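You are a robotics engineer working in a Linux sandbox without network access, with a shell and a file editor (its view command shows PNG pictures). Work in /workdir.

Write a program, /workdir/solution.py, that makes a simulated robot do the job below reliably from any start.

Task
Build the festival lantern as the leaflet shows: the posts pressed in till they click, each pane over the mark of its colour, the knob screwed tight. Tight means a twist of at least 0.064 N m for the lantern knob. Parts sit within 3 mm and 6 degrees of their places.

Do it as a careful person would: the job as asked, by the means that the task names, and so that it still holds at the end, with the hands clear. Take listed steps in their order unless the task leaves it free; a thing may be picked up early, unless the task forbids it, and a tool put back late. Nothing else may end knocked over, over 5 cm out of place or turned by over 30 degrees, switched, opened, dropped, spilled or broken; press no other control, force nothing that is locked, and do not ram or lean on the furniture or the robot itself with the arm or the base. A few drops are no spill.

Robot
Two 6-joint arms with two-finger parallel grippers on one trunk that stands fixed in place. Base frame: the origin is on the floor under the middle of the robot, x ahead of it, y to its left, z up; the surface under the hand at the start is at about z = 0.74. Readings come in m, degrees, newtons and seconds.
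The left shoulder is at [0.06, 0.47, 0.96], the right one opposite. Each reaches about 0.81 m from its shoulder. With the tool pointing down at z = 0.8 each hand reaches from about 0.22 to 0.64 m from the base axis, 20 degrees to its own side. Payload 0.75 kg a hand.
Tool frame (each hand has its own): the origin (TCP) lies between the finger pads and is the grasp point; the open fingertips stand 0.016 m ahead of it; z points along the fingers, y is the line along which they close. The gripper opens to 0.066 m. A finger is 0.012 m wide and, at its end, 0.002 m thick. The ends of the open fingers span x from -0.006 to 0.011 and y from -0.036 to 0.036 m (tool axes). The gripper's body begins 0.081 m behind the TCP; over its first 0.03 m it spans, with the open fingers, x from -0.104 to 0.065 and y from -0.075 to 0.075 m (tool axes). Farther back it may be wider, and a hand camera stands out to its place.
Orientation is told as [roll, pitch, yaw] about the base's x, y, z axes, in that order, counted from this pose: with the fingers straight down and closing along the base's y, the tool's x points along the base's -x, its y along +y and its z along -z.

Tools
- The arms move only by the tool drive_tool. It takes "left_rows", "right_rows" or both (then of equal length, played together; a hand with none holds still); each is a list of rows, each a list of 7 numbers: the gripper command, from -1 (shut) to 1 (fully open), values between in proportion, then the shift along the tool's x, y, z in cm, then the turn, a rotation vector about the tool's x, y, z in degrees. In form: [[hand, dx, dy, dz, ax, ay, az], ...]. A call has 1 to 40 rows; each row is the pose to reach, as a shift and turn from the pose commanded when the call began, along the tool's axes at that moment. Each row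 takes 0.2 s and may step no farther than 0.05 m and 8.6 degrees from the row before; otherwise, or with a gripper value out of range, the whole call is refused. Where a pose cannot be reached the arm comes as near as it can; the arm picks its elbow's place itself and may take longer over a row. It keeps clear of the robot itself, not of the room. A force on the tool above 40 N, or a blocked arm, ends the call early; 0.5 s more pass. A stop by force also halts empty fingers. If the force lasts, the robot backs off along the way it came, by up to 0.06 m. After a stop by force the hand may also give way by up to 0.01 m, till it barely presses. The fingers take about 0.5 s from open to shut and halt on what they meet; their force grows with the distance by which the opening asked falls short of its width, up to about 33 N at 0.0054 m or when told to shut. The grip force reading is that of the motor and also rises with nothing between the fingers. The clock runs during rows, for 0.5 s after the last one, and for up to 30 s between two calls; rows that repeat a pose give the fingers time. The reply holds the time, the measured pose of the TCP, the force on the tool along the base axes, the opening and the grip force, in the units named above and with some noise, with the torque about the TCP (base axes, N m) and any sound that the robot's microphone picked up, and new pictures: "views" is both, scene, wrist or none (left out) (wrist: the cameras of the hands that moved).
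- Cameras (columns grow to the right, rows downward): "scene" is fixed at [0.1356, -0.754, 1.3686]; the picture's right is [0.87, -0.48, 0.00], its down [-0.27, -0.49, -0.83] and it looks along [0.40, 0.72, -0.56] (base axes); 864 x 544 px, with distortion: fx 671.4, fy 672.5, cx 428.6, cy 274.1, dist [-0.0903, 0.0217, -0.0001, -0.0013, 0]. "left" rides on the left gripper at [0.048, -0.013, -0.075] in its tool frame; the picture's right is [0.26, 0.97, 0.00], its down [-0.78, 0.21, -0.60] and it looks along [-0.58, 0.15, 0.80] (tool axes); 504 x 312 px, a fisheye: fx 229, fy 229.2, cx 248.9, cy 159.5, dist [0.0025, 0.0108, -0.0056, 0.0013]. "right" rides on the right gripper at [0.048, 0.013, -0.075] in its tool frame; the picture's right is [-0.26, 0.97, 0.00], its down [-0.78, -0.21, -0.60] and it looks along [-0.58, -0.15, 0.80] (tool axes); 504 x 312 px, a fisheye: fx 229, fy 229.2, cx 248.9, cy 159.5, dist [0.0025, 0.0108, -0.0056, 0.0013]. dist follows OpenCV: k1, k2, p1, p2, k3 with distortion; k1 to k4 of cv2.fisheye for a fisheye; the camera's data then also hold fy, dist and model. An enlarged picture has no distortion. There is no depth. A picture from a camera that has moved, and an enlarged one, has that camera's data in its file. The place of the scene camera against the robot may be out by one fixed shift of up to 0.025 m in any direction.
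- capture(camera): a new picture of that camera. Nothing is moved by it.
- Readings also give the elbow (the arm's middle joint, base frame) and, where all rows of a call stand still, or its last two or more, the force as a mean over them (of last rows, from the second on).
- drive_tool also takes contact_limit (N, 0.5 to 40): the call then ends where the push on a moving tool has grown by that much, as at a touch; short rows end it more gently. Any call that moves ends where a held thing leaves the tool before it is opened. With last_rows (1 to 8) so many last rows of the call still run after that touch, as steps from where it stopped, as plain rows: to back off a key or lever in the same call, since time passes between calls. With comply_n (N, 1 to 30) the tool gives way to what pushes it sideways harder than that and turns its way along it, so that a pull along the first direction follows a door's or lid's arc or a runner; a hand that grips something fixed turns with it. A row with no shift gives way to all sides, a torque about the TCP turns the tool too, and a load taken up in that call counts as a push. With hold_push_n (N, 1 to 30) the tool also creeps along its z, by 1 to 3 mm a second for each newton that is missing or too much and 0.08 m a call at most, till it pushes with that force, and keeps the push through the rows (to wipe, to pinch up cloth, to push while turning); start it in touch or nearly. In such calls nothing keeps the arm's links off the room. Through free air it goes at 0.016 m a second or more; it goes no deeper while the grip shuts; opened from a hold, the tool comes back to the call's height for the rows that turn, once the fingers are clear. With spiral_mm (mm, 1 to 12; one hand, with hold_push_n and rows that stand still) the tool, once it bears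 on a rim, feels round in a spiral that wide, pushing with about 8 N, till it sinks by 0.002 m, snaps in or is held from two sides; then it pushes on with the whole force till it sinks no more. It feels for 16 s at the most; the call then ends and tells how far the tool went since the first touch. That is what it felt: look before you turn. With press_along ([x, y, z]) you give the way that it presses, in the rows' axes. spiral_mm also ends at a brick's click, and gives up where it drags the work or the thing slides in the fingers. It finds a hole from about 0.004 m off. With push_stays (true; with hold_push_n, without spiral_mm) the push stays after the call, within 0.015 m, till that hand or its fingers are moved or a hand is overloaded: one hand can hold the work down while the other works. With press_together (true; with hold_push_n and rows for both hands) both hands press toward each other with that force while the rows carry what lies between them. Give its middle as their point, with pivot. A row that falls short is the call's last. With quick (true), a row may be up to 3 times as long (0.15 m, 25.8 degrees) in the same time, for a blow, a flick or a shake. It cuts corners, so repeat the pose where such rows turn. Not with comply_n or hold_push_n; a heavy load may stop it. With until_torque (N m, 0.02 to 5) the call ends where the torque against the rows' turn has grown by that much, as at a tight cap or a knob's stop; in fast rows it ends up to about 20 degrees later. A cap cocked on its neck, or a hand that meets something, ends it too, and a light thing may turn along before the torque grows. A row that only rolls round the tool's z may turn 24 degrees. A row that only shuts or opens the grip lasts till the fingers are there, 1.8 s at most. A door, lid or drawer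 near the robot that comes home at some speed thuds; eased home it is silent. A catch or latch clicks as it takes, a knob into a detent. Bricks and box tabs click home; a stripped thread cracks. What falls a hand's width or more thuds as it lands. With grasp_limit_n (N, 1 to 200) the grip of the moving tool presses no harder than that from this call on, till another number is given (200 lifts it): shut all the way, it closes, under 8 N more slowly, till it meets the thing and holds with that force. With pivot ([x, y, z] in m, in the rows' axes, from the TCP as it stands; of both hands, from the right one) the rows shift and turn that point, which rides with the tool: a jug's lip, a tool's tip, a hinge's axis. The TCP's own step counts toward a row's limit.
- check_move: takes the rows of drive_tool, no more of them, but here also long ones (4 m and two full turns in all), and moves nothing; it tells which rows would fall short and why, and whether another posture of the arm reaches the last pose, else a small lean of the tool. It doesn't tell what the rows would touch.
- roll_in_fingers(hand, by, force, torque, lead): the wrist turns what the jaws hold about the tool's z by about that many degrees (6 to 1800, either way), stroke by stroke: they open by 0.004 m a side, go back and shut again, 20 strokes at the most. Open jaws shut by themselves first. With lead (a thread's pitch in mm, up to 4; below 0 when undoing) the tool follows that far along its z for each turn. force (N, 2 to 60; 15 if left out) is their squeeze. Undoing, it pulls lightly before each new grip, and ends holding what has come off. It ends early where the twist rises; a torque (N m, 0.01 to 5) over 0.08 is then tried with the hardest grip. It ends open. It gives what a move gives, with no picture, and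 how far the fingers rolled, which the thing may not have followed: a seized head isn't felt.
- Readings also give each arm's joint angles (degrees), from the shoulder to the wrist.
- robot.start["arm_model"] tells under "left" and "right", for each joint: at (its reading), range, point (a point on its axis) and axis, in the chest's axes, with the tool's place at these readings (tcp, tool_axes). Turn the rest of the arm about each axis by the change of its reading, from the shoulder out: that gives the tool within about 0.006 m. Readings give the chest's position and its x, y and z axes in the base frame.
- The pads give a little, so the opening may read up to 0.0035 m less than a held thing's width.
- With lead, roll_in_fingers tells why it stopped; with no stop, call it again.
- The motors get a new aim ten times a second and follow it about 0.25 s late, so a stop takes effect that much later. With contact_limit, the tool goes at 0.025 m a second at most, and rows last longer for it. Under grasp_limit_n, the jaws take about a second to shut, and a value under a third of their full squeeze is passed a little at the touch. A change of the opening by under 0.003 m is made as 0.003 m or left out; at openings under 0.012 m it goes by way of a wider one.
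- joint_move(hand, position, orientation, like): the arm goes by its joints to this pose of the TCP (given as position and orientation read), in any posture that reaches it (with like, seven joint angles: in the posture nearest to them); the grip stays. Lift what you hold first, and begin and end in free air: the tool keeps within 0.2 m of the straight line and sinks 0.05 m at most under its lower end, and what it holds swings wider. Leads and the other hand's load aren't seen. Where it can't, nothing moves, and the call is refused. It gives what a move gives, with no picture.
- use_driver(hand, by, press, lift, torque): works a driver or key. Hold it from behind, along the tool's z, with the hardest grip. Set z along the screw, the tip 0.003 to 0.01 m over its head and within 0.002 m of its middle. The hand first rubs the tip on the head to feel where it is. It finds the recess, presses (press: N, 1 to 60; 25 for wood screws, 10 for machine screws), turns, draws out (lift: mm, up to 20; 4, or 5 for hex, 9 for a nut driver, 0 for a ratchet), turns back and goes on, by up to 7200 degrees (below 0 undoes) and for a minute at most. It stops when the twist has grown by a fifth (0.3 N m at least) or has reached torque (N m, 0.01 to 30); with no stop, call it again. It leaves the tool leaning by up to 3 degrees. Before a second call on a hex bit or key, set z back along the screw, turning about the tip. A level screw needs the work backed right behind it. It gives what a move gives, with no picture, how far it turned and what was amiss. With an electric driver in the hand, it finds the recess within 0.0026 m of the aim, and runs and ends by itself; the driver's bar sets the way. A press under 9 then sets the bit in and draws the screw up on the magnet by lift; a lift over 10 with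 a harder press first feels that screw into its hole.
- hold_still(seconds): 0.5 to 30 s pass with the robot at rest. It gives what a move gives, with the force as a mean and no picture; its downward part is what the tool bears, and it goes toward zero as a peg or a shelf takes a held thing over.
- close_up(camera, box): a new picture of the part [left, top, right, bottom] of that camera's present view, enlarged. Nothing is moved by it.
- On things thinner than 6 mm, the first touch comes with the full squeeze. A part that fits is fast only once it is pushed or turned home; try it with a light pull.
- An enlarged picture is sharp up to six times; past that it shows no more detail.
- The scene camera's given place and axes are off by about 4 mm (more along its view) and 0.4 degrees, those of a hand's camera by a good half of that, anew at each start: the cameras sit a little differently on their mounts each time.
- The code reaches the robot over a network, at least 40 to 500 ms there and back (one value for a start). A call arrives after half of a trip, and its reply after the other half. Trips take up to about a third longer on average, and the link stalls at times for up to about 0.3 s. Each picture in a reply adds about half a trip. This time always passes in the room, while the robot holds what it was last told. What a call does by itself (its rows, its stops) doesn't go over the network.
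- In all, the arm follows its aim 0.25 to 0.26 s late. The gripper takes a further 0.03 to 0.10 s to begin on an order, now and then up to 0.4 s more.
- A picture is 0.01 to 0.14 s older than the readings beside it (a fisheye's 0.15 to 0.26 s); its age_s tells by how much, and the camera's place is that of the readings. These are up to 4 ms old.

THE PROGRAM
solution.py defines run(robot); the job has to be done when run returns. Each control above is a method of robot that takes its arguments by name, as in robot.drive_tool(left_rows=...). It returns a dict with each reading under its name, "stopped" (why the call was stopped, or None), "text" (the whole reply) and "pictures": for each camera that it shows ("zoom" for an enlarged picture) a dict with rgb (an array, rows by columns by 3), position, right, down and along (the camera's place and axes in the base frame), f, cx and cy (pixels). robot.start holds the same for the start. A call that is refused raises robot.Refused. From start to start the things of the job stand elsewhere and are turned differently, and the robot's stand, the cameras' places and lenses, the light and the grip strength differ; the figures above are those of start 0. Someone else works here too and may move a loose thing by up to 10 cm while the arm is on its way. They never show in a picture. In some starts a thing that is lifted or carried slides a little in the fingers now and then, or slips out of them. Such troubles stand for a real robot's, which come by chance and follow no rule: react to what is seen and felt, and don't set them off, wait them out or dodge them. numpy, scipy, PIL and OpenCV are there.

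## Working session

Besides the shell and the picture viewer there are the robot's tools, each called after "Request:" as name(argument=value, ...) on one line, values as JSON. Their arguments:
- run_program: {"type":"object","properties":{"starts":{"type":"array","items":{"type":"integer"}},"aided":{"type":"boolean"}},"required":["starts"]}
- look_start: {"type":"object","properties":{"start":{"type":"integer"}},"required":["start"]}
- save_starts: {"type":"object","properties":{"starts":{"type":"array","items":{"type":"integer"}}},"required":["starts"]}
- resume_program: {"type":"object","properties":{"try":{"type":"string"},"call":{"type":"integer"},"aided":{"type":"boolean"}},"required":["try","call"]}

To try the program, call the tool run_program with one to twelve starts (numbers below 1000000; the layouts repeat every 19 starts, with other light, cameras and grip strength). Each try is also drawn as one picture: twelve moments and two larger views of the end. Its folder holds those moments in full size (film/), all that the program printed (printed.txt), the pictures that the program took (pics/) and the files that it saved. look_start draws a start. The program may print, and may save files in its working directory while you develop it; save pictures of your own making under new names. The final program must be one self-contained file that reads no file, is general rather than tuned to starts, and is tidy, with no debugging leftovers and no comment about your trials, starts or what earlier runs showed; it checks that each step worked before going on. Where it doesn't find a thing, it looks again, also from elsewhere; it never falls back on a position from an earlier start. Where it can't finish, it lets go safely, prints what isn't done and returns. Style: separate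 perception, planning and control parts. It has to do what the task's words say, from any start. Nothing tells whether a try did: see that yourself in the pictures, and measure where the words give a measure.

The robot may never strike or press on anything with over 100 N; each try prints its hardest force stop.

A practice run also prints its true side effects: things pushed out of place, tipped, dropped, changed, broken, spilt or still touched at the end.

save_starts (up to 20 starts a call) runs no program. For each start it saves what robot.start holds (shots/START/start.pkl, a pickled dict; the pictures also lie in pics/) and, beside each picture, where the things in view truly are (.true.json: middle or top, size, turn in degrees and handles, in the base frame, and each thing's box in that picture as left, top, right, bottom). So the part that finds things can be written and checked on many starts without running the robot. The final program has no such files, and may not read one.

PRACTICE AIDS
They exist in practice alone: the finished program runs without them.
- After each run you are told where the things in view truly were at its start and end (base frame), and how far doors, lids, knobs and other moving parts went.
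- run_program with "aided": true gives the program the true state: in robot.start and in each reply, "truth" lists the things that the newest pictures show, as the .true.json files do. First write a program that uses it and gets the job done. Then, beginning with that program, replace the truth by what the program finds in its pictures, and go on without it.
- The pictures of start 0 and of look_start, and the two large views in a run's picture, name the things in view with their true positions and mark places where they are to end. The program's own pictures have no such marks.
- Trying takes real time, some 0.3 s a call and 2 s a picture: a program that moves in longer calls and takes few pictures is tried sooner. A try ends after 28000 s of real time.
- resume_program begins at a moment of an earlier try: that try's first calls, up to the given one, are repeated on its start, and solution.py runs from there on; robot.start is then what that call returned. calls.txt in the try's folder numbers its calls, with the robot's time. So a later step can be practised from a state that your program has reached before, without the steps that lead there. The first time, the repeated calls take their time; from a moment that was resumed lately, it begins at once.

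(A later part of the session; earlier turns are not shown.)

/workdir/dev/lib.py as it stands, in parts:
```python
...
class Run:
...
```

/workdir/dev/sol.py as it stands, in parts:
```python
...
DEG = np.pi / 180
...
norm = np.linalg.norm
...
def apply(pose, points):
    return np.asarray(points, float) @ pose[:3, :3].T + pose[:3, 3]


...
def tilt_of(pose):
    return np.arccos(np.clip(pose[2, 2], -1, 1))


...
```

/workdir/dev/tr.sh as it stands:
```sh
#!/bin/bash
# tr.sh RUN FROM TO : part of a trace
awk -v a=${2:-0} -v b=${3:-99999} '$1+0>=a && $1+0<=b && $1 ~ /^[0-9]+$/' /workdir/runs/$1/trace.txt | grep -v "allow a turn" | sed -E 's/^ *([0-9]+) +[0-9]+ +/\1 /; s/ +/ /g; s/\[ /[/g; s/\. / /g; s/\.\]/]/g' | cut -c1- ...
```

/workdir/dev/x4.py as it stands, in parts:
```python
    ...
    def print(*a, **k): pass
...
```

```bash
cd /workdir && cat dev/src/h_job.py dev/hooks.py dev/lib.py dev/fits.py
```

```text
# ======================================================================================
# The job
# ======================================================================================

HOVER = 5 * MM
KNOB_TORQUE = 0.11
NOWHERE = shift(5, 0, 0)


class Job:
    """The steps of the leaflet."""

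    def __init__(self, robot):
        self.robot, self.world = robot, World()
        self.arms = {side: Arm(robot, side) for side in ("left", "right")}
        self.look = Lookout(self.arms, self.world)
        self.base, self.tray, self.rack, self.candle, self.ring, self.dome, self.knob = (
            self.world.add(kind, NOWHERE) for kind in ("base", "tray", "rack", "candle", "ring", "dome", "knob"))
        self.posts = [self.world.add("post", upright((RACK_PITCH * k, 0, 0.019), 30 * DEG), self.rack) for k in range(6)]
        self.panes = [self.world.add("pane", upright((RACK_PITCH * k, 0.12, TRAY_FLOOR), 90 * DEG), self.rack) for k in range(6)]
        self.filled = set()
        self.steps = [("looking over the table", "survey"), ("drawing the base near", "fetch_base"), ("the candle", "set_candle"),
                      *[("a post", "set_post")] * 6, *[("a pane", "set_pane")] * 3, ("turning the lantern", "turn_lantern"),
                      *[("a pane", "set_pane")] * 3, ("the ring", "set_ring"), ("the dome", "set_dome"), ("the knob", "set_knob"),
                      ("screwing the knob tight", "tighten_knob"), ("clearing the hands", "clear_hands")]
        self.part, self.side = None, "right"

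    # ---- getting ready

    def survey(self):
        for arm in self.arms.values():
            arm.anchor()
        right = self.look.call("right")
        self.look.find_base(right, self.base)
        self.look.calibrate(right, self.base)
        left = self.look.call("left")
        self.look.calibrate(left, self.base)
        self.look.search(left, [self.rack])
        self.look.read_colours(left, self.rack)
        self.look.search(self.look.call("right"), [self.tray, self.ring, self.dome, self.candle, self.knob])
        self.world.floor = TABLE

    def fetch_base(self):
        """Slides the base to where both arms reach it, with an orange mark toward the left arm."""
        left, right = self.arms["left"].chain, self.arms["right"].chain
        place = choose_work_place(*self.look.free_table(self.base), self.base.position - UP * BASE_HEIGHT, left, right)
        for _ in range(4):
            move = (place - self.base.position) * [1, 1, 0]
            angle = wrap(bearing(left.shoulder - place) - 90 * DEG - yaw_of(self.base.pose), np.pi)
            if norm(move) < 7 * MM and abs(angle) < 10 * DEG:
                break
            self.haul(BASE_GRIPS, 56 * MM, FULL_OPENING, move, [angle])
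        self.look.placing += 1
        for arm in self.arms.values():
            if self.look.count_sightings(arm) < 4:
                self.look.calibrate(self.look.call(arm.side), self.base)

    def turn_lantern(self):
        """Turns the lantern half round by a post, so that its empty bays face the left arm."""
        empty = sum(bay_pose(k)[:3, 3] for k in range(6) if ("pane", k) not in self.filled)
        for _ in range(4):
            angle = wrap(bearing(self.arms["left"].chain.shoulder - self.base.position) - yaw_of(self.base.pose) - bearing(empty))
            if abs(angle) < 12 * DEG:
                return
            angles = [angle] + [angle - 2 * np.pi * np.sign(angle)] * int(abs(angle) > 150 * DEG)
            self.haul(POST_GRIPS, 17 * MM, 34 * MM, np.zeros(3), angles)
        raise Trouble("the lantern does not turn")

    def haul(self, grips, width, opening, move, angles):
        """Slides and turns the lantern on the table, or as much of the way as an arm can."""
        clearance = Clearance(self.world, opening, ignore=self.world.family(self.base))
        for share in (1, 0.6, 0.3):
            options = [(*choose_haul(arm.chain, clearance, grips, haul_poses(self.base.pose, move * share, angle * share)),
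                        arm.side, angle) for arm in self.arms.values() for angle in angles]
            cost, grip, side, angle = min(options, key=lambda option: option[0])
            if grip is not None:
                break
        else:
            raise Trouble("no hand can move the lantern")
        arm = self.call(side)
        self.grasp(arm, self.base, grip, opening, 0.04)
        if arm.grips(width):
            poses, path = haul_poses(self.base.pose, move * share, angle * share), [arm.q]
            for pose in poses:
                path.append(arm.chain.joints(pose @ grip, path[-1]))
                if path[-1] is None:
                    path.pop()
                    break
            arm.creep(path[1:], free=False)
            arm.drive([arm.aim + (path[-1] - arm.q) * part for part in (0.3, 0.6, 0.9, 0.9)])
            moved = arm.pose @ inv(grip)
            self.base.put(upright((*moved[:2, 3], self.base.position[2]), yaw_of(moved)))
        self.release(arm, opening, 0.04)
        self.find_lantern(arm, spread_of((3, 3, 1), (0.3, 0.3, 3)))

    # ---- handling a part

    def call(self, side):
        self.side = side
        return self.look.call(side)

    def find_lantern(self, arm, spread=spread_of((2, 2, 0.7), (0.25, 0.25, 1.5))):
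        """Measures the lantern from where the hand is. Returns the picture."""
        picture = self.look.close_up(arm, self.base)
        if not self.look.measure(arm, self.base, spread, picture):
            raise Upset("the lantern is not where it was")
        return picture

    def grasp(self, arm, thing, grip, opening, rise):
        """Comes down over a thing, looking at it on the way, and shuts the fingers."""
        arm.set_opening(opening)
        self.look.go(arm, arm.chain.joints(shift(z=rise) @ thing.pose @ grip))
        if not self.look.measure(arm, thing, loose_spread(thing.kind, (2.5, 2.5, 1.2), tilt=0.3 if thing is self.base else 1.5)):
            raise Upset(f"the {thing.kind} is not where it was")
        target = thing.pose @ grip
        arm.slide(shift(z=rise - 8 * MM) @ target)
        arm.slide(shift(z=8 * MM) @ target, 8 * MM)
        arm.settle(PAD, apply(target, PAD), 1 * MM, 4)
        arm.sink(PAD, apply(target, PAD))
        arm.move_fingers(0)

    def release(self, arm, opening, rise):
        arm.relax()
        arm.move_fingers(opening)
        arm.slide(shift(z=rise) @ arm.pose, 8 * MM)

    def take(self, arm, thing, seat):
        handling = HANDLING[thing.kind]
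        grip = choose_grip(arm.chain, self.world, thing, self.base.pose @ seat)
        if grip is None:
            raise Trouble(f"the {thing.kind} is out of reach")
        self.grasp(arm, thing, grip, handling.opening, rise_over(thing.shape, grip))
        if not arm.grips(handling.width):
            self.release(arm, handling.opening, rise_over(thing.shape, grip))
            raise Upset(f"the fingers missed the {thing.kind}")
        thing.put(thing.pose, arm)
        thing.local[1, 3] -= apply(thing.local, apply(grip, PAD))[1]
        arm.slide(shift(z=handling.lift) @ arm.pose, free=False)

    def measure_held(self, arm, thing):
        """Finds out how a part lies in the fingers."""
        if not arm.grips(HANDLING[thing.kind].width):
            raise Upset(f"the {thing.kind} has left the fingers")
        pad = inv(thing.local) @ shift(*PAD)
        picture = self.look.close_up(arm, thing)
        for shifts, turns in (((1.5, 0.7, 3), (1, 2, 2)), ((4, 1, 7), (2, 6, 4))):
            if self.look.measure(arm, thing, spread_of(shifts, turns, pad), picture):
                return
        raise Upset(f"the {thing.kind} is not in the fingers")

    def line_up(self, arm, thing, seat):
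        """Brings a held part right over its seat. Returns the seat, turned as the part is."""
        handling = HANDLING[thing.kind]
        clearance = Clearance(self.world, handling.opening, ignore=[thing])
        self.measure_held(arm, thing)
        pose = choose_seat(arm.chain, clearance, handling, self.base.pose @ seat, thing.local)[1]
        if pose is None:
            raise Trouble(f"the seat of the {thing.kind} is out of reach")
        seat = inv(self.base.pose) @ pose

        def tool(height):
            return shift(z=handling.depth + height) @ self.base.pose @ seat @ inv(thing.local)

        self.look.go(arm, arm.chain.joints(tool(handling.watch)))
        picture = self.find_lantern(arm)
        if thing is self.knob:
            self.look.measure(arm, self.dome, spread_of((1.2, 1.2, 0.2), (0.2, 0.2, 0.05)), picture)
            seat[:2, 3] = self.dome.local[:2, 3]
        self.measure_held(arm, thing)
        arm.slide(tool(handling.watch - 4 * MM))
        arm.slide(tool(HOVER + 5 * MM * (thing.kind == "pane")), 3 * MM)
        return seat

    def enter(self, arm, thing, seat):
        """Leads a part's foot into the mouth of its seat."""
        handling = HANDLING[thing.kind]
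        tip = apply(thing.local, handling.foot)
        mouth = apply(self.base.pose @ seat, handling.foot) + UP * handling.depth
        arm.settle(tip, mouth - UP * 1 * MM)
        arm.sink(tip, mouth - UP * 3 * MM)

    def height(self, thing, seat):
        foot = HANDLING[thing.kind].foot
        return apply(thing.pose, foot)[2] - apply(self.base.pose @ seat, foot)[2]

    def lower(self, arm, thing, seat):
        """Lowers a part all the way into its seat. Tells whether it got there."""
        handling = HANDLING[thing.kind]
        tip, target = apply(thing.local, handling.foot), self.base.pose @ seat @ inv(thing.local)
        self.enter(arm, thing, seat)
        if thing.kind == "pane":
            arm.dip(shift(z=handling.depth - 15 * MM) @ target, tip, free=False)
            if self.height(thing, seat) > handling.depth - 7 * MM:
                return False
            arm.slide(shift(z=3 * MM) @ target, 4 * MM, free=False)
            return self.height(thing, seat) < 12 * MM
        arm.dip(shift(z=-1 * MM) @ target, tip, free=False)
        if thing.kind == "post":
            return self.height(thing, seat) < 8 * MM and (arm.clicked() or arm.press(tip, (8, 14, 20)))
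        arm.press(tip, [3])
        return self.height(thing, seat) < 3 * MM

    def check_seated(self, arm, thing, seat):
        picture = self.find_lantern(arm)
        seen = self.look.measure(arm, thing, loose_spread(thing.kind, (1, 1, 2), 1.5, 1), picture)
        miss = gap(self.base.pose @ seat, thing.pose)
        thing.put(self.base.pose @ seat, self.base)
        if not (seen and norm(miss[:2]) < 3 * MM and abs(miss[2]) < 4 * MM and norm(miss[3:5]) < 4 * DEG):
            raise Trouble(f"the {thing.kind} does not sit right")

    def mount(self, side, thing, seat):
        """Takes a part and puts it in its seat, which is given in the base's frame."""
        arm, handling, self.part = self.call(side), HANDLING[thing.kind], thing
        if thing.holder is not arm:
            self.take(arm, thing, seat)
        for _ in range(3):
            seat = self.line_up(arm, thing, seat)
            if self.lower(arm, thing, seat):
                break
            arm.slide(shift(z=handling.depth + handling.watch - self.height(thing, seat)) @ arm.pose, free=False)
        else:
            raise Trouble(f"the {thing.kind} does not go in")
        rise = rise_over(thing.shape, inv(thing.local)) + 0.01
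        thing.put(self.base.pose @ seat, self.base)
        self.release(arm, handling.opening, rise)
        self.check_seated(arm, thing, seat)
        self.part = None

    # ---- the parts

    def emptiest(self, kind, place, farthest):
        """The index of the empty socket or bay that is farthest from the left arm, or nearest."""
        shoulder = self.arms["left"].chain.shoulder
        empty = [k for k in range(6) if (kind, k) not in self.filled]
        return (max if farthest else min)(empty, key=lambda k: norm((self.base.pose @ place(k))[:3, 3] - shoulder))

    def set_candle(self):
        self.mount("right", self.candle, shift(z=-RECESS))

    def set_post(self):
        k = self.emptiest("post", socket_pose, True)
        self.mount("left", self.part or next(post for post in self.posts if post.holder is not self.base), socket_pose(k))
        self.filled.add(("post", k))

    def set_pane(self):
        k = self.emptiest("pane", bay_pose, False)
        self.mount("left", self.part or next(pane for pane in self.panes
                                             if pane.holder is not self.base and pane.colour == MARK_COLOURS[k]), bay_pose(k))
        self.filled.add(("pane", k))

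    def set_ring(self):
        self.mount("right", self.ring, shift(z=POST_BODY))

    def set_dome(self):
        self.mount("right", self.dome, shift(z=POST_BODY + RING_HEIGHT - SPIGOT))

    def set_knob(self):
        self.mount("right", self.knob, self.dome.local @ shift(z=THREAD_TOP))

    def knob_gap(self, arm):
        """Measures how far the knob still stands over the dome's neck."""
        self.find_lantern(arm)
        picture = arm.close_up(apply(self.knob.pose, KNOB.corners), 25)
        if not self.look.measure(arm, self.knob, spread_of((1, 1, 1.5), (0.3, 0.3, 0.05)), picture):
            raise Upset("the knob is not on the dome")
        return self.knob.local[2, 3] - self.dome.local[2, 3] - NECK_TOP

    def tighten_knob(self):
        """Screws the knob on stroke by stroke. Bearing down keeps the dome from turning with it."""
        arm, handling = self.call("right"), HANDLING["knob"]
        postures = (arm.chain.joints(self.knob.pose @ grip) for grip in handling.grips)
        q = min((q for q in postures if q is not None), key=lambda q: q[ROLL], default=None)
        if q is None:
            raise Trouble("the knob is out of reach")
        grip = inv(self.knob.pose) @ arm.chain.pose(q)
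        self.grasp(arm, self.knob, grip, handling.opening, rise_over(KNOB, grip))
        stops, force, least = 0, 9.0, np.inf
        for _ in range(16):
            if not arm.grips(handling.width):
                raise Upset("the fingers missed the knob")
            stops = stops + 1 if arm.screw(force, KNOB_TORQUE, (4 if stops else 15) * DEG) else 0
            arm.move_fingers(handling.opening)
            arm.roll(-ROLL_END, 22 * DEG)
            space = self.knob_gap(arm)
            if stops > 1 and space < 2.8 * MM:
                return self.release(arm, handling.opening, rise_over(KNOB, grip))
            if not stops and space > least - 0.2 * MM:
                force = min(force + 1.5, 14)
            least = min(least, space)
            middle = (self.knob.pose @ grip)[:3, 3]
            arm.settle(np.zeros(3), middle, 1.2 * MM, 3)
            if abs(arm.pose[2, 3] - middle[2]) > 1.5 * MM:
                arm.sink(np.zeros(3), middle)
            arm.move_fingers(0)
        raise Trouble("the knob does not come tight")

    def clear_hands(self):
        for arm in self.arms.values():
            self.look.park(arm)

    # ---- setbacks

    def take_stock(self):
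        """Lifts the hand that was at work, and finds the lantern and the part again."""
        arm, part = self.arms[self.side], self.part
        last = None if part is None else part.position
        if part is not None and part.holder is not self.base and not (part.holder is arm and arm.grips(HANDLING[part.kind].width)):
            part.put(NOWHERE)
        if not self.world.on(arm) and arm.opening > 1 * MM and arm.grip < 0:
            arm.move_fingers(min(arm.opening + 0.02, FULL_OPENING))
        self.look.withdraw(arm, 0.03)
        self.look.view(arm, self.base.position, 0.3, 0, 10)
        if not self.look.measure(arm, self.base, spread_of((3, 3, 1), (0.3, 0.3, 3))):
            self.look.find_base(arm, self.base)
        if part is not None and part.holder is None:
            if part.kind not in PATTERNS:
                for place in (last, (last + self.base.position) / 2, self.base.position, self.rack.position + (0.1, 0.05, 0)):
                    for roll in (0, 50):
                        if self.look.view(arm, np.r_[place[:2], TABLE], 0.33, roll):
                            arm.capture()
                raise Trouble(f"the {part.kind} is lost")
            self.look.search(arm, [part], [last])

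    def work(self):
        setbacks = 0
        while self.steps:
            try:
                if setbacks:
                    self.take_stock()
                getattr(self, self.steps[0][1])()
            except Upset as upset:
                setbacks += 1
                if setbacks > 4:
                    raise
            else:
                self.steps.pop(0)
                setbacks = 0


def run(robot):
    Job(robot).work()


# ---------------------------------------------------------------- development hooks
import pickle, time, traceback, sys, types, io, base64, zlib
np.set_printoptions(suppress=True, precision=1, linewidth=200)
LOG = []; PICS = []; MOVES = []; NOTES = []; FITS = []; CKPT = {}; TRACE = []; DEPTH = [0]; CALL0 = [0]; EVENTS = []
def ncall(): return CALL0[0] + len(LOG) - 1
def tr(*a):
    TRACE.append('%4d %5.0f ' % (ncall(), ROBOT.t) + ' ' * DEPTH[0] + ' '.join(str(x) for x in a))
def mmdeg(g): return np.r_[g[:3] * 1e3, g[3:] / DEG]
def _strip(r):
    r = dict(r); r['pictures'] = {c: {k: v for k, v in p.items() if k != 'rgb'} for c, p in r.get('pictures', {}).items()}; return r
class Rec:
    def __init__(s, robot):
        s.r = robot; s.start = robot.start; s.Refused = robot.Refused; s.real = {}; s.t = robot.start.get('t', 0); s.truth = robot.start.get('truth')
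        LOG.append(('start', {}, _strip(robot.start)))
    def __getattr__(s, name):
        f = getattr(s.r, name)
        def g(**k):
            t0 = time.time()
            try: r = f(**k)
            except s.Refused as e:
                tr('REFUSED', name, e); raise
            s.real[name] = s.real.get(name, 0) + time.time() - t0
            LOG.append((name, k, _strip(r))); s.t = r.get('t', s.t); s.truth = r.get('truth', s.truth)
            odd = {a: b for a, b in r.items() if not a.startswith(('left_', 'right_', 'chest', 'text', 'truth', 'pictures', 'arm_model', 'mean force')) and a != 't' and 'allow a turn' not in a and b is not None and name not in ('capture', 'close_up')}
            if odd: tr('!', name, str(odd.get('stopped') or '')[:200], str({a: b for a, b in odd.items() if 'stopped' not in a})[:200])
            return r
        return g
_as_picture = Arm.as_picture
def _as_picture2(self, data):
    p = _as_picture(self, data); p.index = len(PICS); p.call = ncall(); p.tool = self.pose
    PICS.append(dict(side=self.side, pose=p.pose, tool=p.tool, q=p.q, opening=self.opening, call=ncall(), f=data['f'], cx=data['cx'], cy=data['cy'], position=np.array(data['position'])))
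    return p
Arm.as_picture = _as_picture2
_creep = Arm.creep
def _creep2(self, path, *a, **k):
    q0 = self.q.copy(); lag = self.lag.copy(); aim0 = self.aim.copy(); r = _creep(self, path, *a, **k)
    MOVES.append(dict(side=self.side, q0=q0, aim0=aim0, path=np.array(path), q=self.q.copy(), aim=self.aim.copy(), lag=lag, stopped=r, call=ncall(), k=k, a=a))
    tr('creep', len(path), 'miss', mmdeg(gap(self.chain.pose(path[-1]), self.pose)), 'F', np.array(self.reply[self.side + '_force']), 'op %.1f' % (self.opening * 1e3))
    return r
Arm.creep = _creep2
_fit_pose = fit_pose
def fit_pose(pictures, shape, expected, covariance, others=(), keep=3):
    f = _fit_pose(pictures, shape, expected, covariance, others, keep)
    names = {id(v): k for k, v in SHAPES.items()}
    members = [(names.get(id(s)), T) for s, T in getattr(shape, 'members', [(shape, np.eye(4))])]
    FITS.append(dict(index=[p.index for p in pictures], call=pictures[0].call, members=members, expected=expected, cov=covariance, others=[(names.get(id(s)), T) for s, T in others], pose=f.pose, share=f.share, count=f.count))
    tr('fit#%d' % (len(FITS) - 1), members[0][0], 'pic', pictures[0].call, 'share %.2f n %.0f' % (f.share, f.count), mmdeg(gap(expected, f.pose)), 'at', f.pose[:3, 3] * 1e3)
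    return f
def _show(x):
    if isinstance(x, Thing): return x.kind
    if isinstance(x, Arm): return x.side
    if isinstance(x, (str, bool, np.bool_)): return str(x)
    if isinstance(x, float): return '%.4f' % x
    return ''
def _wrap(cls, name, after=None):
    f = getattr(cls, name, None)
    if f is None: return
    def g(self, *a, **k):
        if after is None: tr('>', name, *[s for s in map(_show, a) if s])
        DEPTH[0] += 1; n = len(LOG)
        try: r = f(self, *a, **k)
        except Trouble as e:
            if not getattr(e, 'told', 0): e.told = 1; tr('RAISE', type(e).__name__, e); EVENTS.append('%d:%s' % (ncall(), e))
            raise
        finally: DEPTH[0] -= 1
        if after: tr(name, after(self, r, len(LOG) - n, *a))
        elif _show(r): tr('<', name, _show(r))
        return r
    setattr(cls, name, g)
for _n in [n for n, v in vars(Job).items() if callable(v) and not n.startswith('_') and n not in ('height', 'emptiest', 'work', 'find_lantern', 'measure_held', 'release', 'call')]: _wrap(Job, _n)
for _n in ('search', 'calibrate', 'read_colours', 'park', 'recognise'): _wrap(Lookout, _n)
_wrap(Arm, 'settle', lambda s, r, n, *a: 'miss %.2f calls %d wl %.2f q %s' % (r * 1e3, n, s.wrist_lag / DEG, (s.q / DEG).round()))
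_wrap(Arm, 'sink', lambda s, r, n, tip, goal: '%s F %s' % ((apply(s.pose, tip) - goal) * 1e3, np.array(s.reply[s.side + '_force'])))
_wrap(Arm, 'press', lambda s, r, n, *a: '%s calls %d' % (r, n))
_wrap(Arm, 'move_fingers', lambda s, r, n, *a: 'op %.1f f %.0f' % (s.opening * 1e3, s.reply[s.side + '_grasp_force']))
_wrap(Arm, 'screw', lambda s, r, n, *a: '%s force %.1f q %.0f z %.1f' % (r, a[0], s.q[5] / DEG, s.pose[2, 3] * 1e3))
_wrap(Job, 'height', lambda s, r, n, *a: '%.1f' % (r * 1e3))
_wrap(Lookout, 'go', lambda s, r, n, arm, q: '%s %s' % (arm.pose[:3, 3] * 1e3, (q / DEG).round()))
class _P(pickle.Pickler):
    def persistent_id(self, o):
        if isinstance(o, Rec): return 'robot'
        if isinstance(o, Shape): return 'shape ' + next(k for k, v in SHAPES.items() if v is o)
        if isinstance(o, Picture): return 'none'
        if isinstance(o, type) and o.__module__ == Job.__module__: return 'class ' + o.__name__
class _U(pickle.Unpickler):
    def persistent_load(self, s):
        w = s.split(); return ROBOT if s == 'robot' else None if s == 'none' else SHAPES[w[1]] if w[0] == 'shape' else globals()[w[1]]
def checkpoint(job, name):
    for a in job.arms.values(): a.reply = _strip(a.reply)
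    b = io.BytesIO(); _P(b).dump(job); CKPT[ncall()] = b.getvalue(); tr('CKPT', name)
class _Steps(list):
    def pop(self, i):
        r = list.pop(self, i); JOB.steps = list(self); checkpoint(JOB, r[0]); JOB.steps = self; return r
_init = Job.__init__
def _init2(self, robot):
    globals()['JOB'] = self
    if 'RESUME' in globals() and robot.start['t'] > 1:
        one = min(RESUME, key=lambda r: abs(r[2] - robot.start['t']))
        CALL0[0] = one[0]; old = _U(io.BytesIO(zlib.decompress(base64.b64decode(one[1])))).load(); self.__dict__.update(old.__dict__)
        self.look.table_pictures = []
    else: _init(self, robot)
    if 'prepare' in globals(): prepare(self)
    self.steps = _Steps(self.steps)
Job.__init__ = _init2
_run = run
def run(robot):
    robot = Rec(robot); t0 = time.time(); globals()['ROBOT'] = robot
    try:
        (globals().get('experiment') or _run)(robot)
    except Exception:
        print(traceback.format_exc()[-500:]); tr(traceback.format_exc())
    finally:
        if 'JOB' in globals(): NOTES.append(('cal', {s: (a.chain.offsets, a.chain.mount) for s, a in JOB.arms.items()})); print('left to do', len(JOB.steps), EVENTS[:8])
        pickle.dump(dict(log=LOG, pics=PICS, moves=MOVES, notes=NOTES, fits=FITS, ckpt=CKPT), open('log.pkl', 'wb')); open('trace.txt', 'w').write('\n'.join(TRACE) + '\n')
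        print('real %.0f s' % (time.time() - t0), 'pics', len(PICS), 'cpu %.0f' % time.process_time())
import pickle,json,glob,os,sys,time
from sol import *
np.set_printoptions(suppress=True,precision=2,linewidth=200)
class Fake: pass
class Run:
    def __init__(s,folder,recal=False):
        s.folder=folder if os.path.isdir(folder) else '/workdir/runs/'+folder
        d=pickle.load(open(s.folder+'/log.pkl','rb')); s.log,s.meta,s.moves,s.notes,s.fits=d['log'],d['pics'],d['moves'],d['notes'],d.get('fits')
        s.files=[f for f in sorted(glob.glob(s.folder+'/pics/*.png'),key=lambda f:int(os.path.basename(f).split('_')[0])) if not os.path.basename(f).startswith('000_')]
        st=dict(s.log[0][2])
        if 'arm_model' not in st or 'left' not in st['pictures'] or 'right' not in st['pictures']: st=pickle.load(open('/workdir/shots/%d/start.pkl'%(int(s.folder.split('start')[-1].split('_')[0])%19),'rb'))
        for c in st['pictures']: st['pictures'][c]['rgb']=np.zeros((312,504,3))
        r=Fake(); r.start=st; s.arms={k:Arm(r,k) for k in ('left','right')}
        s.recal=recal
        for n in s.notes:
            if isinstance(n[0],str) and n[0]=='cal':
                for k,(o,m) in n[1].items(): s.arms[k].chain.offsets,s.arms[k].chain.mount=o,m
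        s.byfile={}
        js=[json.load(open(f[:-4]+'.json')) for f in s.files]; j=0
        for m in s.meta:
            for k in range(j,len(js)):
                if abs(js[k]['f']-m['f'])<1e-6 and abs(js[k]['cx']-m['cx'])<1e-6 and norm(np.array(js[k]['position'])-m['position'])<1e-6:
                    m['file']=s.files[k]; m['json']=js[k]; j=k+1; s.byfile[int(os.path.basename(s.files[k]).split('_')[0])]=m; break
    def pic(s,n=None,index=None):
        m=s.byfile[n] if index is None else s.meta[index]; d=dict(m['json']); d['rgb']=cv2.imread(m['file'])[...,::-1].copy(); a=s.arms[m['side']]
        tool=a.chain.pose(m['q']) if s.recal else m['tool']
        p=Picture(d,tool@a.chain.mount if s.recal else m['pose'],a.fingers(tool,m['opening'])); p.q,p.tool,p.opening,p.name=m['q'],tool,m['opening'],os.path.basename(m['file']); return p
def ray(p,uv):
    m=(np.array(uv,float)-p.lens.centre)/p.lens.focal
    if p.lens.fisheye is not None:
        m=least_squares(lambda a:p.lens.project(np.r_[unit(a)*np.sin(norm(a)),np.cos(norm(a))])-uv,m).x
        return p.pose[:3,:3]@np.r_[unit(m)*np.sin(norm(m)),np.cos(norm(m))]
    return unit(p.pose[:3,:3]@np.r_[m,1])
def on_z(p,uv,z):
    d=ray(p,uv); return p.eye+d*(z-p.eye[2])/d[2]
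def tri(obs):
    A=0;b=0
    for p,uv in obs:
        d=ray(p,uv); M=np.eye(3)-np.outer(d,d); A=A+M; b=b+M@p.eye
    x=np.linalg.solve(A,b); return x,[round(norm(np.cross(x-p.eye,ray(p,uv)))*1e3,2) for p,uv in obs]
def ortho(p,o,ex,ey,xr,yr,px,grid=5):
    xs=np.arange(xr[0],xr[1],1/px); ys=np.arange(yr[1],yr[0],-1/px); X,Y=np.meshgrid(xs,ys)
    P=np.array(o)+X[...,None]*1e-3*np.array(ex)+Y[...,None]*1e-3*np.array(ey)
    im=cv2.remap(p.rgb,p.project(P).astype('f4'),None,cv2.INTER_CUBIC).clip(0,255).astype('u1')[...,::-1].copy()
    if grid:
        ov=im.copy()
        for x in range(int(np.ceil(xr[0]/grid))*grid,int(xr[1])+1,grid): u=int(round((x-xr[0])*px)); cv2.line(ov,(u,0),(u,len(ys)),(255,255,255)); cv2.putText(im,str(x),(u+2,12),0,.4,(0,255,255)); cv2.putText(ov,str(x),(u+2,12),0,.4,(0,255,255))
        for y in range(int(np.ceil(yr[0]/grid))*grid,int(yr[1])+1,grid): v=int(round((yr[1]-y)*px)); cv2.line(ov,(0,v),(len(xs),v),(255,255,255)); cv2.putText(im,str(y),(2,v-2),0,.4,(0,255,255)); cv2.putText(ov,str(y),(2,v-2),0,.4,(0,255,255))
        im=cv2.addWeighted(im,.7,ov,.3,0)
    return im
def side(p,o,xr,yr,px,grid=5):
    d=unit((np.array(o)-p.eye)*[1,1,0]); return ortho(p,o,np.cross(d,UP),UP,xr,yr,px,grid)
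def draw(p,items,scale=1.,others=(),bright=1.):
    im=cv2.resize((p.rgb*bright).clip(0,255)[...,::-1].astype('u1'),None,fx=scale,fy=scale,interpolation=cv2.INTER_CUBIC)
    for k,(sh,T) in enumerate(items):
        pts=apply(T,sh.edges(apply(inv(T),p.eye))[0]); ok=p.shows(pts,others)
        for u in p.project(pts[ok]): cv2.circle(im,tuple(int(round(v)) for v in ((u+.5)*scale-.5)*8),6,[(0,255,0),(255,255,0),(0,255,255)][k%3],-1,cv2.LINE_AA,3)
    cv2.putText(im,getattr(p,'name',''),(3,14),0,.5,(0,255,0),1)
    return im
def save(ims,name='a',cols=None):
    cols=cols or len(ims); rows=[]
    for i in range(0,len(ims),cols):
        g=ims[i:i+cols]; h=max(a.shape[0] for a in g); rows.append(np.hstack([np.pad(a,((0,h-a.shape[0]),(0,4),(0,0))) for a in g]))
    w=max(r.shape[1] for r in rows); cv2.imwrite(f'/workdir/tmp/{name}.png',np.vstack([np.pad(r,((0,4),(0,w-r.shape[1]),(0,0))) for r in rows]))
# fits.py RUN n1 n2 ... : overlays of fits -> tmp/a.png
from lib import *
r=Run(sys.argv[1]); ims=[]
for n in sys.argv[2:]:
    raw=n.endswith('r'); f=r.fits[int(n.rstrip('r'))]; p=r.pic(index=f['index'][0]); p.name+=' #%s %.2f'%(n,f['share'])
    ims.append(draw(p,[] if raw else [(Group([(SHAPES[k],T) for k,T in f['members']]),f['pose'])],1.2 if len(sys.argv)<6 else .9 if len(sys.argv)<11 else .72,[(SHAPES[k],T) for k,T in f['others'] if k],1.15))
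save(ims,cols=min(len(ims),4 if len(ims)<9 else 5))
```

```bash
cd /workdir && grep -n "set_post\|RAISE" runs/019_start104/trace.txt | head; tail -75 runs/019_start104/trace.txt | cut -c1-170 | head -70
```

```text
124:  90   172 > set_post
186: 142   246   RAISE Trouble the post does not go in
200:  File "solution.py", line 1832, in set_post
  97   188     sink [-1.1 -0.5 -0.9] F [-0.5  1.2 -0.3]
  98   189     move_fingers op 16.7 f 33
  99   191    creep 7 miss [ 0.1 -1.3  4.4 -0.5 -0.1  0. ] F [ 0.5 -0.6 -3. ] op 16.7
  99   191   > line_up left post
 100   191    fit#42 post pic 100 share 0.75 n 134 [ 0.6  0.5  2.3  0.7 -0.3  0.2] at [218.8 106.3 798.9]
 101   197    go [336.2 -79.5 889.2] [63. 43. 60.  2. 55. -4.]
 102   197    fit#43 base pic 102 share 0.86 n 181 [ 0.7 -0.4 -0.3 -0.5  0.5 -0.3] at [288.9 -42.6 761.8]
 103   197    fit#44 post pic 103 share 0.75 n 135 [-0.  -0.1 -0.2 -0.3 -0.2 -0.2] at [337.3 -83.3 799.2]
 104   199    creep 3 miss [-0.9  0.2 -4.   0.3  0.2  0.1] F [ 0.5 -1.1  1.4] op 16.7
 105   200    creep 1 miss [-0.8  0.8 -1.2  0.5  0.3 -0. ] F [-1.1  2.   0.6] op 16.7
 105   200   > lower left post
 105   200    > enter left post
 115   211     settle miss 1.47 calls 10 wl -0.28 q [63. 45. 60.  4. 53. -5.]
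 116   213     sink [ 1.3 -3.4  6.9] F [-2.3  4.2  8.3]
 117   216    creep 10 miss [ 2.  -6.2 17.  -1.9 -1.2 -0.4] F [-1.5  3.4 15.5] op 16.7
 117   216    height 16.1
 117   216   < lower False
 117   216   height 16.1
 118   218   creep 3 miss [-1.4  2.3 -3.1  0.4  0.2 -0.1] F [ 0.8 -0.7 -2. ] op 16.7
 118   218   > line_up left post
 119   218    fit#45 post pic 119 share 0.76 n 140 [-0.7  2.  -1.4  1.3  0.4  0.3] at [340.5 -83.8 784.7]
 120   219    go [337.4 -75.9 870.4] [62. 43. 61.  4. 53. -6.]
 121   219    fit#46 base pic 121 share 0.85 n 186 [ 0.2  0.2  0.1 -0.1  0.1  0.1] at [289.2 -42.4 761.9]
 122   219    fit#47 post pic 122 share 0.73 n 136 [-0.1  0.1 -0.   0.1  0.1  0.1] at [336.4 -77.6 778.7]
 123   221    creep 2 miss [-1.4  0.1 -2.8  0.1  0.3 -0.1] F [ 2.9 -6.2 -0.8] op 16.7
 124   222    creep 2 miss [-0.9  1.7 -3.5  0.6  0.4  0.1] F [-1.2  2.   1. ] op 16.7
 124   222   > lower left post
 124   222    > enter left post
 125   223     settle miss 0.23 calls 1 wl -0.26 q [62. 44. 63.  4. 51. -6.]
 126   225     sink [ 1.8 -1.5  4.6] F [-0.7  2.7  5.1]
 127   228    creep 8 miss [ 3.1 -5.3 15.1 -1.8 -1.2 -0.1] F [-0.9  2.2 11.9] op 16.7
 127   228    height 14.3
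 127   228   < lower False
 127   228   height 14.3
 128   229   creep 3 miss [-0.6  1.   0.1  0.1 -0.  -0.2] F [ 0.2 -1.3 -2.8] op 16.7
 128   229   > line_up left post
 129   229    fit#48 post pic 129 share 0.78 n 154 [-2.5  5.8  1.7  3.7  1.6 -0. ] at [340.9 -80.8 791.3]
 130   231    go [338.8 -76.3 870.7] [62. 40. 68.  5. 45. -7.]
 131   231    fit#49 base pic 131 share 0.87 n 180 [-1.6 -0.7  0.1 -0.1  0.2 -0.1] at [287.6 -43.2 762. ]
 132   231    fit#50 post pic 132 share 0.75 n 148 [ 0.  -0.  -0.1  0.2  0.1  0. ] at [337.2 -78.9 780.8]
 133   233    creep 1 miss [ 0.  -1.6  0.4 -0.1 -0.1 -0.1] F [ 3.4 -6.1 -1.8] op 16.7
 134   234    creep 3 miss [-0.4  0.1 -1.8  0.2 -0.1 -0.1] F [0.1 0.3 2.2] op 16.7
 134   234   > lower left post
 134   234    > enter left post
 139   240     settle miss 0.50 calls 5 wl -0.20 q [62. 41. 69.  5. 43. -7.]
 140   242     sink [ 0.9 -1.5  5.4] F [-1.3  2.8  6.9]
 141   245    creep 9 miss [ 3.2 -6.1 16.2 -2.1 -1.  -0. ] F [-0.8  0.7 10.9] op 16.7
 141   245    height 15.4
 141   245   < lower False
 141   245   height 15.4
 142   246   creep 3 miss [-0.3  0.4  2.   0.1 -0.1 -0.1] F [ 0.7 -1.  -2. ] op 16.7
 142   246   RAISE Trouble the post does not go in
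 142   246 Traceback (most recent call last):
  File "solution.py", line 2042, in run
    (globals().get('experiment') or _run)(robot)
    ~~~~~~~~~~~~~~~~~~~~~~~~~~~~~~~~~~~~~^^^^^^^
  File "solution.py", line 1931, in run
    Job(robot).work()
    ~~~~~~~~~~~~~~~^^
  File "solution.py", line 1920, in work
    getattr(self, self.steps[0][1])()
    ~~~~~~~~~~~~~~~~~~~~~~~~~~~~~~~^^
  File "solution.py", line 1994, in g
    try: r = f(self, *a, **k)
             ~^^^^^^^^^^^^^^^
  File "solution.py", line 1832, in set_post
    self.mount("left", self.part or next(post for post in self.posts if post.holder is not self.base), socket_pose(k))
    ~~~~~~~~~~^^^^^^^^^^^^^^^^^^^^^^^^^^^^^^^^^^^^^^^^^^^^^^^^^^^^^^^^^^^^^^^^^^^^^^^^^^^^^^^^^^^^^^^^^^^^^^^^^^^^^^^^
  File "solution.py", line 1994, in g
    try: r = f(self, *a, **k)
```

```bash
cd /workdir && W=150 dev/tr.sh 019_start104 0 92 | grep -v "creep\|settle\|sink\|move_fing\|recogn" | head -90
```

```text
0 > survey
2 > park left
3 go [360.7 519.4 1044.8] [-9 -10 105 0 85 1]
4 fit#0 base pic 4 share 0.82 n 252 [1.7 0.6 -1.6 -1.9 2.3 -2.9] at [274.7 -89.4 760.4]
4 > calibrate right base
5 go [233.4 -163.8 930.4] [61 -2 119 -0 53 -0]
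6 fit#1 base pic 6 share 0.86 n 250 [0.8 2 -5.1 -1.8 1.3 2.6] at [282.8 -82 756.9]
7 fit#2 base pic 7 share 0.95 n 272 [-0.1 0.8 0.6 0.1 -0.1 0.1] at [282.7 -81.2 757.5]
8 go [368 -326.2 952.4] [5 -1 121 41 67 -148]
9 fit#3 base pic 9 share 0.73 n 191 [0.3 -4.3 3.2 1.3 -0.8 -3.1] at [291.3 -64.3 765.2]
10 fit#4 base pic 10 share 0.93 n 240 [-0.6 -2.2 1.9 -0.4 -0.1 -0.1] at [290.7 -66.5 767.1]
11 go [293.4 -92.9 951 ] [64 19 87 -12 78 -74]
13 fit#5 base pic 13 share 0.96 n 288 [-0.5 2.2 -0.7 0.1 0.1 0 ] at [293.6 -68.2 761 ]
14 go [396.3 -178.2 950.2] [33 31 70 18 99 -70]
16 fit#6 base pic 16 share 0.95 n 275 [-0.7 -0.4 -0.4 0 -0.1 0 ] at [291.4 -71 761.1]
17 go [267.2 -79.6 944.2] [57 19 87 12 78 74]
19 fit#7 base pic 19 share 0.96 n 263 [0 -0.3 -0.4 0 0.4 0.1] at [291.2 -71.6 761.9]
19 > park right
20 go [359.5 -521.2 1042.3] [-9 -10 105 1 87 -1]
20 > calibrate left base
21 go [255.7 8.5 933.8] [67 25 81 -0 64 -0]
22 fit#8 base pic 22 share 0.91 n 258 [0.3 -1.4 -2.5 -0.9 0.6 -3.6] at [282.3 -76.4 759.5]
23 fit#9 base pic 23 share 0.93 n 257 [0.7 0.2 -0 0 -0.3 0.1] at [283 -76.2 759.5]
24 go [400.3 154.8 958.4] [29 17 96 41 62 -130]
25 fit#10 base pic 25 share 0.69 n 182 [1.6 1.8 0.9 0.1 0.3 1.6] at [277.6 -73.2 762.9]
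26 fit#11 base pic 26 share 0.87 n 226 [0.9 1.4 1.7 -0.3 -0.1 0.1] at [278.6 -71.8 764.6]
27 go [268.8 19.3 959.9] [73 17 93 -22 51 -66]
29 fit#12 base pic 29 share 0.91 n 259 [1.3 -0.1 0.7 -0.1 0 0 ] at [287 -68.5 762.3]
30 go [236.8 171.7 951.6] [59 -17 138 5 22 -46]
32 fit#13 base pic 32 share 0.85 n 211 [0.1 0.6 0.5 0.1 0 0.1] at [285.8 -67.7 762.4]
33 go [251.8 11.8 958.1] [61 17 93 22 51 66]
35 fit#14 base pic 35 share 0.88 n 273 [0.2 0 -0.3 -0.1 0.1 -0 ] at [285.8 -68.2 761.9]
35 > search left
36 go [337.8 277.2 1026.2] [35 -4 100 1 83 1]
37 fit#15 rack pic 37 share 0.64 n 668 [-4.2 5.2 0.9 -0.3 0.2 -2 ] at [217.8 107.2 740.9]
38 fit#16 rack pic 38 share 0.70 n 716 [0.8 -0.1 -0.4 -0 -0 0.1] at [218.6 107 740.5]
38 > read_colours left rack
40 go [235.6 301.7 1002.4] [44 -31 132 1 64 1]
41 > park left
42 go [355.1 519.1 1043.5] [-9 -10 105 1 85 1]
42 > search right
43 go [248.3 -331.1 1038.7] [36 -23 118 1 88 -2]
44 fit#17 tray pic 44 share 0.96 n 98 [0.3 0.6 -0.3 -0.3 0 0.4] at [321.3 -389.4 739.7]
44 fit#18 tray pic 44 share 0.65 n 78 [0.4 0.8 -0.1 0 0.1 0.4] at [369.4 -389.2 739.9]
44 fit#19 tray pic 44 share 0.71 n 80 [2.1 0.6 0.1 0.1 -0.1 0.3] at [344.1 -389.4 740.1]
45 fit#20 tray pic 45 share 0.98 n 118 [-0 0.5 1.4 0.2 -0 0.1] at [321.3 -388.8 741 ]
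45 fit#21 ring pic 44 share 0.55 n 155 [0.7 1 0.8 0 -0.5 2.5] at [267.7 -389 752.8]
46 fit#22 ring pic 46 share 0.82 n 246 [0.4 0.7 -0.8 -0.2 0.3 -0.1] at [268.1 -388.3 752 ]
46 fit#23 dome pic 44 share 0.82 n 123 [0.2 -4.4 -0.7 -0.1 0.8 -0 ] at [405.2 -388.4 742.3]
46 fit#24 dome pic 44 share 0.34 n 52 [-1.8 2.7 -0.3 -0.1 -0 0 ] at [619.2 -189.3 742.7]
46 fit#25 dome pic 44 share 0.33 n 55 [-5.7 1.3 -1.7 -0.2 -0.5 -0 ] at [390.3 -400.7 741.3]
47 fit#26 dome pic 47 share 0.75 n 108 [-0 1 -0.4 0.5 3.1 -0 ] at [405.2 -387.3 741.9]
47 fit#27 candle pic 44 share 0.81 n 77 [-1.2 -2.1 -0.8 -0 -0.1 0 ] at [487.8 -263.1 741.2]
47 fit#28 candle pic 44 share 0.26 n 24 [0.7 -1.4 0.2 0.2 0.1 -0 ] at [609.7 -250.4 742.2]
47 fit#29 candle pic 44 share 0.36 n 34 [1.8 -0.7 0.8 0 0.1 0 ] at [559.8 -252.7 742.8]
48 fit#30 candle pic 48 share 0.87 n 83 [-0.9 0.5 1.2 -0.3 0.6 -0 ] at [486.9 -262.7 742.4]
48 fit#31 knob pic 44 share 0.68 n 53 [-1.9 1.6 -0.6 -0 0 -0 ] at [403.1 -526.4 741.4]
49 fit#32 knob pic 49 share 0.73 n 54 [-1.1 1.6 2.1 -0.3 0.9 -0 ] at [402 -524.9 743.4]
49 CKPT looking over the table
49 > fetch_base
49 > haul 0.0560 0.0660
49 > park right
50 go [356.8 -519.4 1043.5] [-10 -10 105 1 87 -1]
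50 > grasp left base 0.0660 0.0400
51 go [319.5 -34.9 819.5] [63 53 52 1 74 24]
52 fit#33 base pic 52 share 0.93 n 219 [-0.1 -0.2 -0.1 0 0.1 -0 ] at [285.5 -68.3 761.9]
64 fit#34 base pic 64 share 0.93 n 216 [-0.1 0.4 0 0 0.1 -0.2] at [288.4 -42.5 762 ]
64 CKPT drawing the base near
64 > set_candle
64 > mount right candle
64 > park left
65 go [359.2 519 1044.7] [-9 -10 105 1 85 1]
65 > take right candle
65 > grasp right candle 0.0620 0.0470
66 go [484.9 -263.1 835.8] [26 26 101 -2 41 7]
67 fit#35 candle pic 67 share 0.90 n 80 [1.7 2.2 -1 0.3 -0.4 -0 ] at [488.6 -260.5 741.5]
73 > line_up right candle
74 fit#36 candle pic 74 share 0.86 n 66 [-1 0.1 -1.3 0.2 0.1 0.1] at [487.1 -260.9 764.1]
75 go [289.4 -41.6 833.3] [61 27 99 1 41 -4]
76 fit#37 base pic 76 share 0.96 n 187 [-0.2 0.3 -0 -0 -0.1 0 ] at [288.3 -42.1 761.9]
77 fit#38 candle pic 77 share 0.90 n 68 [-0.1 -0.2 0.7 0 -0.4 0.1] at [289.6 -40.8 792.2]
79 > lower right candle
79 > enter right candle
86 press False calls 2
86 height 0.7
86 < lower True
89 > check_seated right candle
90 fit#39 base pic 90 share 0.90 n 298 [-0 -0.1 0.2 0 0.1 -0 ] at [288.2 -42.2 762.1]
90 fit#40 candle pic 90 share 0.84 n 53 [0.5 0.4 1.1 -0.1 0.1 0 ] at [288.6 -41.8 756.2]
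90 CKPT the candle
```

```bash
cd /workdir/dev && python3 fits.py 019_start104 43 43r 46 49
```

```text
(no output)
```

View /workdir/tmp/a.png

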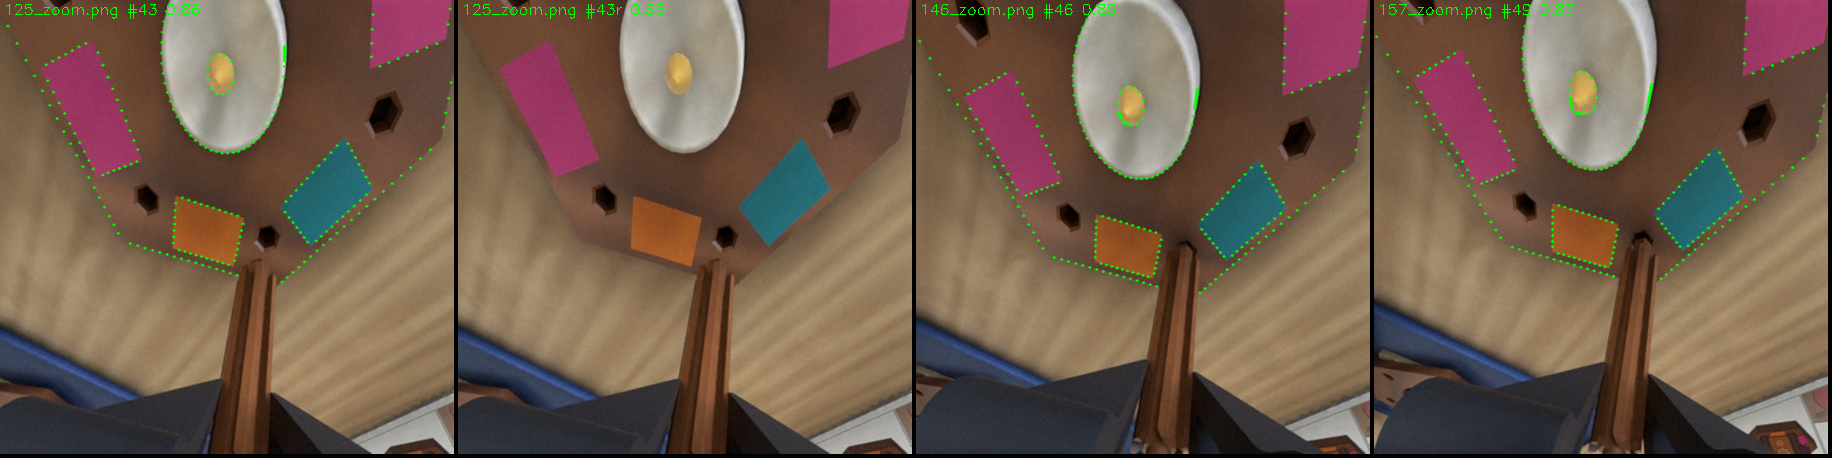

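```bash
cd /workdir/dev && python3 fits.py 019_start104 44 44r 47 50 && cat > m13.py <<'E'
from lib import *
r=Run(sys.argv[1])
for n in map(int,sys.argv[2:]):
    f=r.fits[n]; c=f['call']; rep=r.log[c][2]
    k=f['members'][0][0]
    T=f['pose']; mid=apply(T,(0,0,(116-13)/2e3)) if k=='post' else T[:3,3]
    ts=[t for t in rep['truth'] if k in t['name']]
    t=min(ts,key=lambda t:norm(np.array(t.get('centre',t.get('top')))-mid))
    print(n,k,c,'est mid',mid*1e3,'tilt %.1f'%(tilt_of(T)/DEG),T[:3,2]*57.3,{a:b for a,b in t.items() if a in('centre','top','yaw','tilt','foot_top_z')})
E
python3 m13.py 019_start104 41 42 43 44 45 46 47 48 49 50
```

```text
41 post 93 est mid [218.29 107.56 811.75] tilt 0.2 [ 0.23  0.09 57.3 ] {'centre': [0.218, 0.105, 0.81], 'yaw': -92.0, 'tilt': 0, 'foot_top_z': [0.746, 0.875]}
42 post 100 est mid [218.75 106.23 850.42] tilt 0.1 [-0.09 -0.05 57.3 ] {'centre': [0.218, 0.104, 0.847], 'yaw': -92.0, 'tilt': 0, 'foot_top_z': [0.782, 0.912]}
43 base 102 est mid [288.93 -42.6  761.78] tilt 0.8 [ 0.64  0.49 57.29] {'centre': [0.285, -0.045, 0.751], 'yaw': 23.0, 'tilt': 0, 'foot_top_z': [0.74, 0.762]}
44 post 103 est mid [336.97 -82.49 850.73] tilt 0.9 [-0.38  0.85 57.29] {'centre': [0.335, -0.087, 0.847], 'yaw': -158.0, 'tilt': 1, 'foot_top_z': [0.783, 0.912]}
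45 post 119 est mid [340.75 -83.76 836.17] tilt 0.3 [ 0.3   0.01 57.3 ] {'centre': [0.338, -0.088, 0.835], 'yaw': -157.0, 'tilt': 1, 'foot_top_z': [0.77, 0.899]}
46 base 121 est mid [289.15 -42.42 761.91] tilt 0.9 [ 0.7   0.57 57.29] {'centre': [0.285, -0.045, 0.751], 'yaw': 23.0, 'tilt': 0, 'foot_top_z': [0.74, 0.762]}
47 post 122 est mid [337.39 -77.9  830.21] tilt 1.2 [ 1.1  -0.37 57.29] {'centre': [0.335, -0.082, 0.829], 'yaw': -157.0, 'tilt': 2, 'foot_top_z': [0.764, 0.894]}
48 post 129 est mid [342.16 -82.6  842.73] tilt 2.4 [ 1.36 -2.   57.25] {'centre': [0.34, -0.087, 0.84], 'yaw': -157.0, 'tilt': 4, 'foot_top_z': [0.775, 0.905]}
49 base 131 est mid [287.59 -43.16 762.02] tilt 1.1 [ 0.88  0.66 57.29] {'centre': [0.286, -0.045, 0.751], 'yaw': 23.0, 'tilt': 0, 'foot_top_z': [0.74, 0.762]}
50 post 132 est mid [338.12 -79.12 832.32] tilt 1.1 [ 1.08 -0.28 57.29] {'centre': [0.336, -0.084, 0.83], 'yaw': -157.0, 'tilt': 2, 'foot_top_z': [0.765, 0.895]}
```

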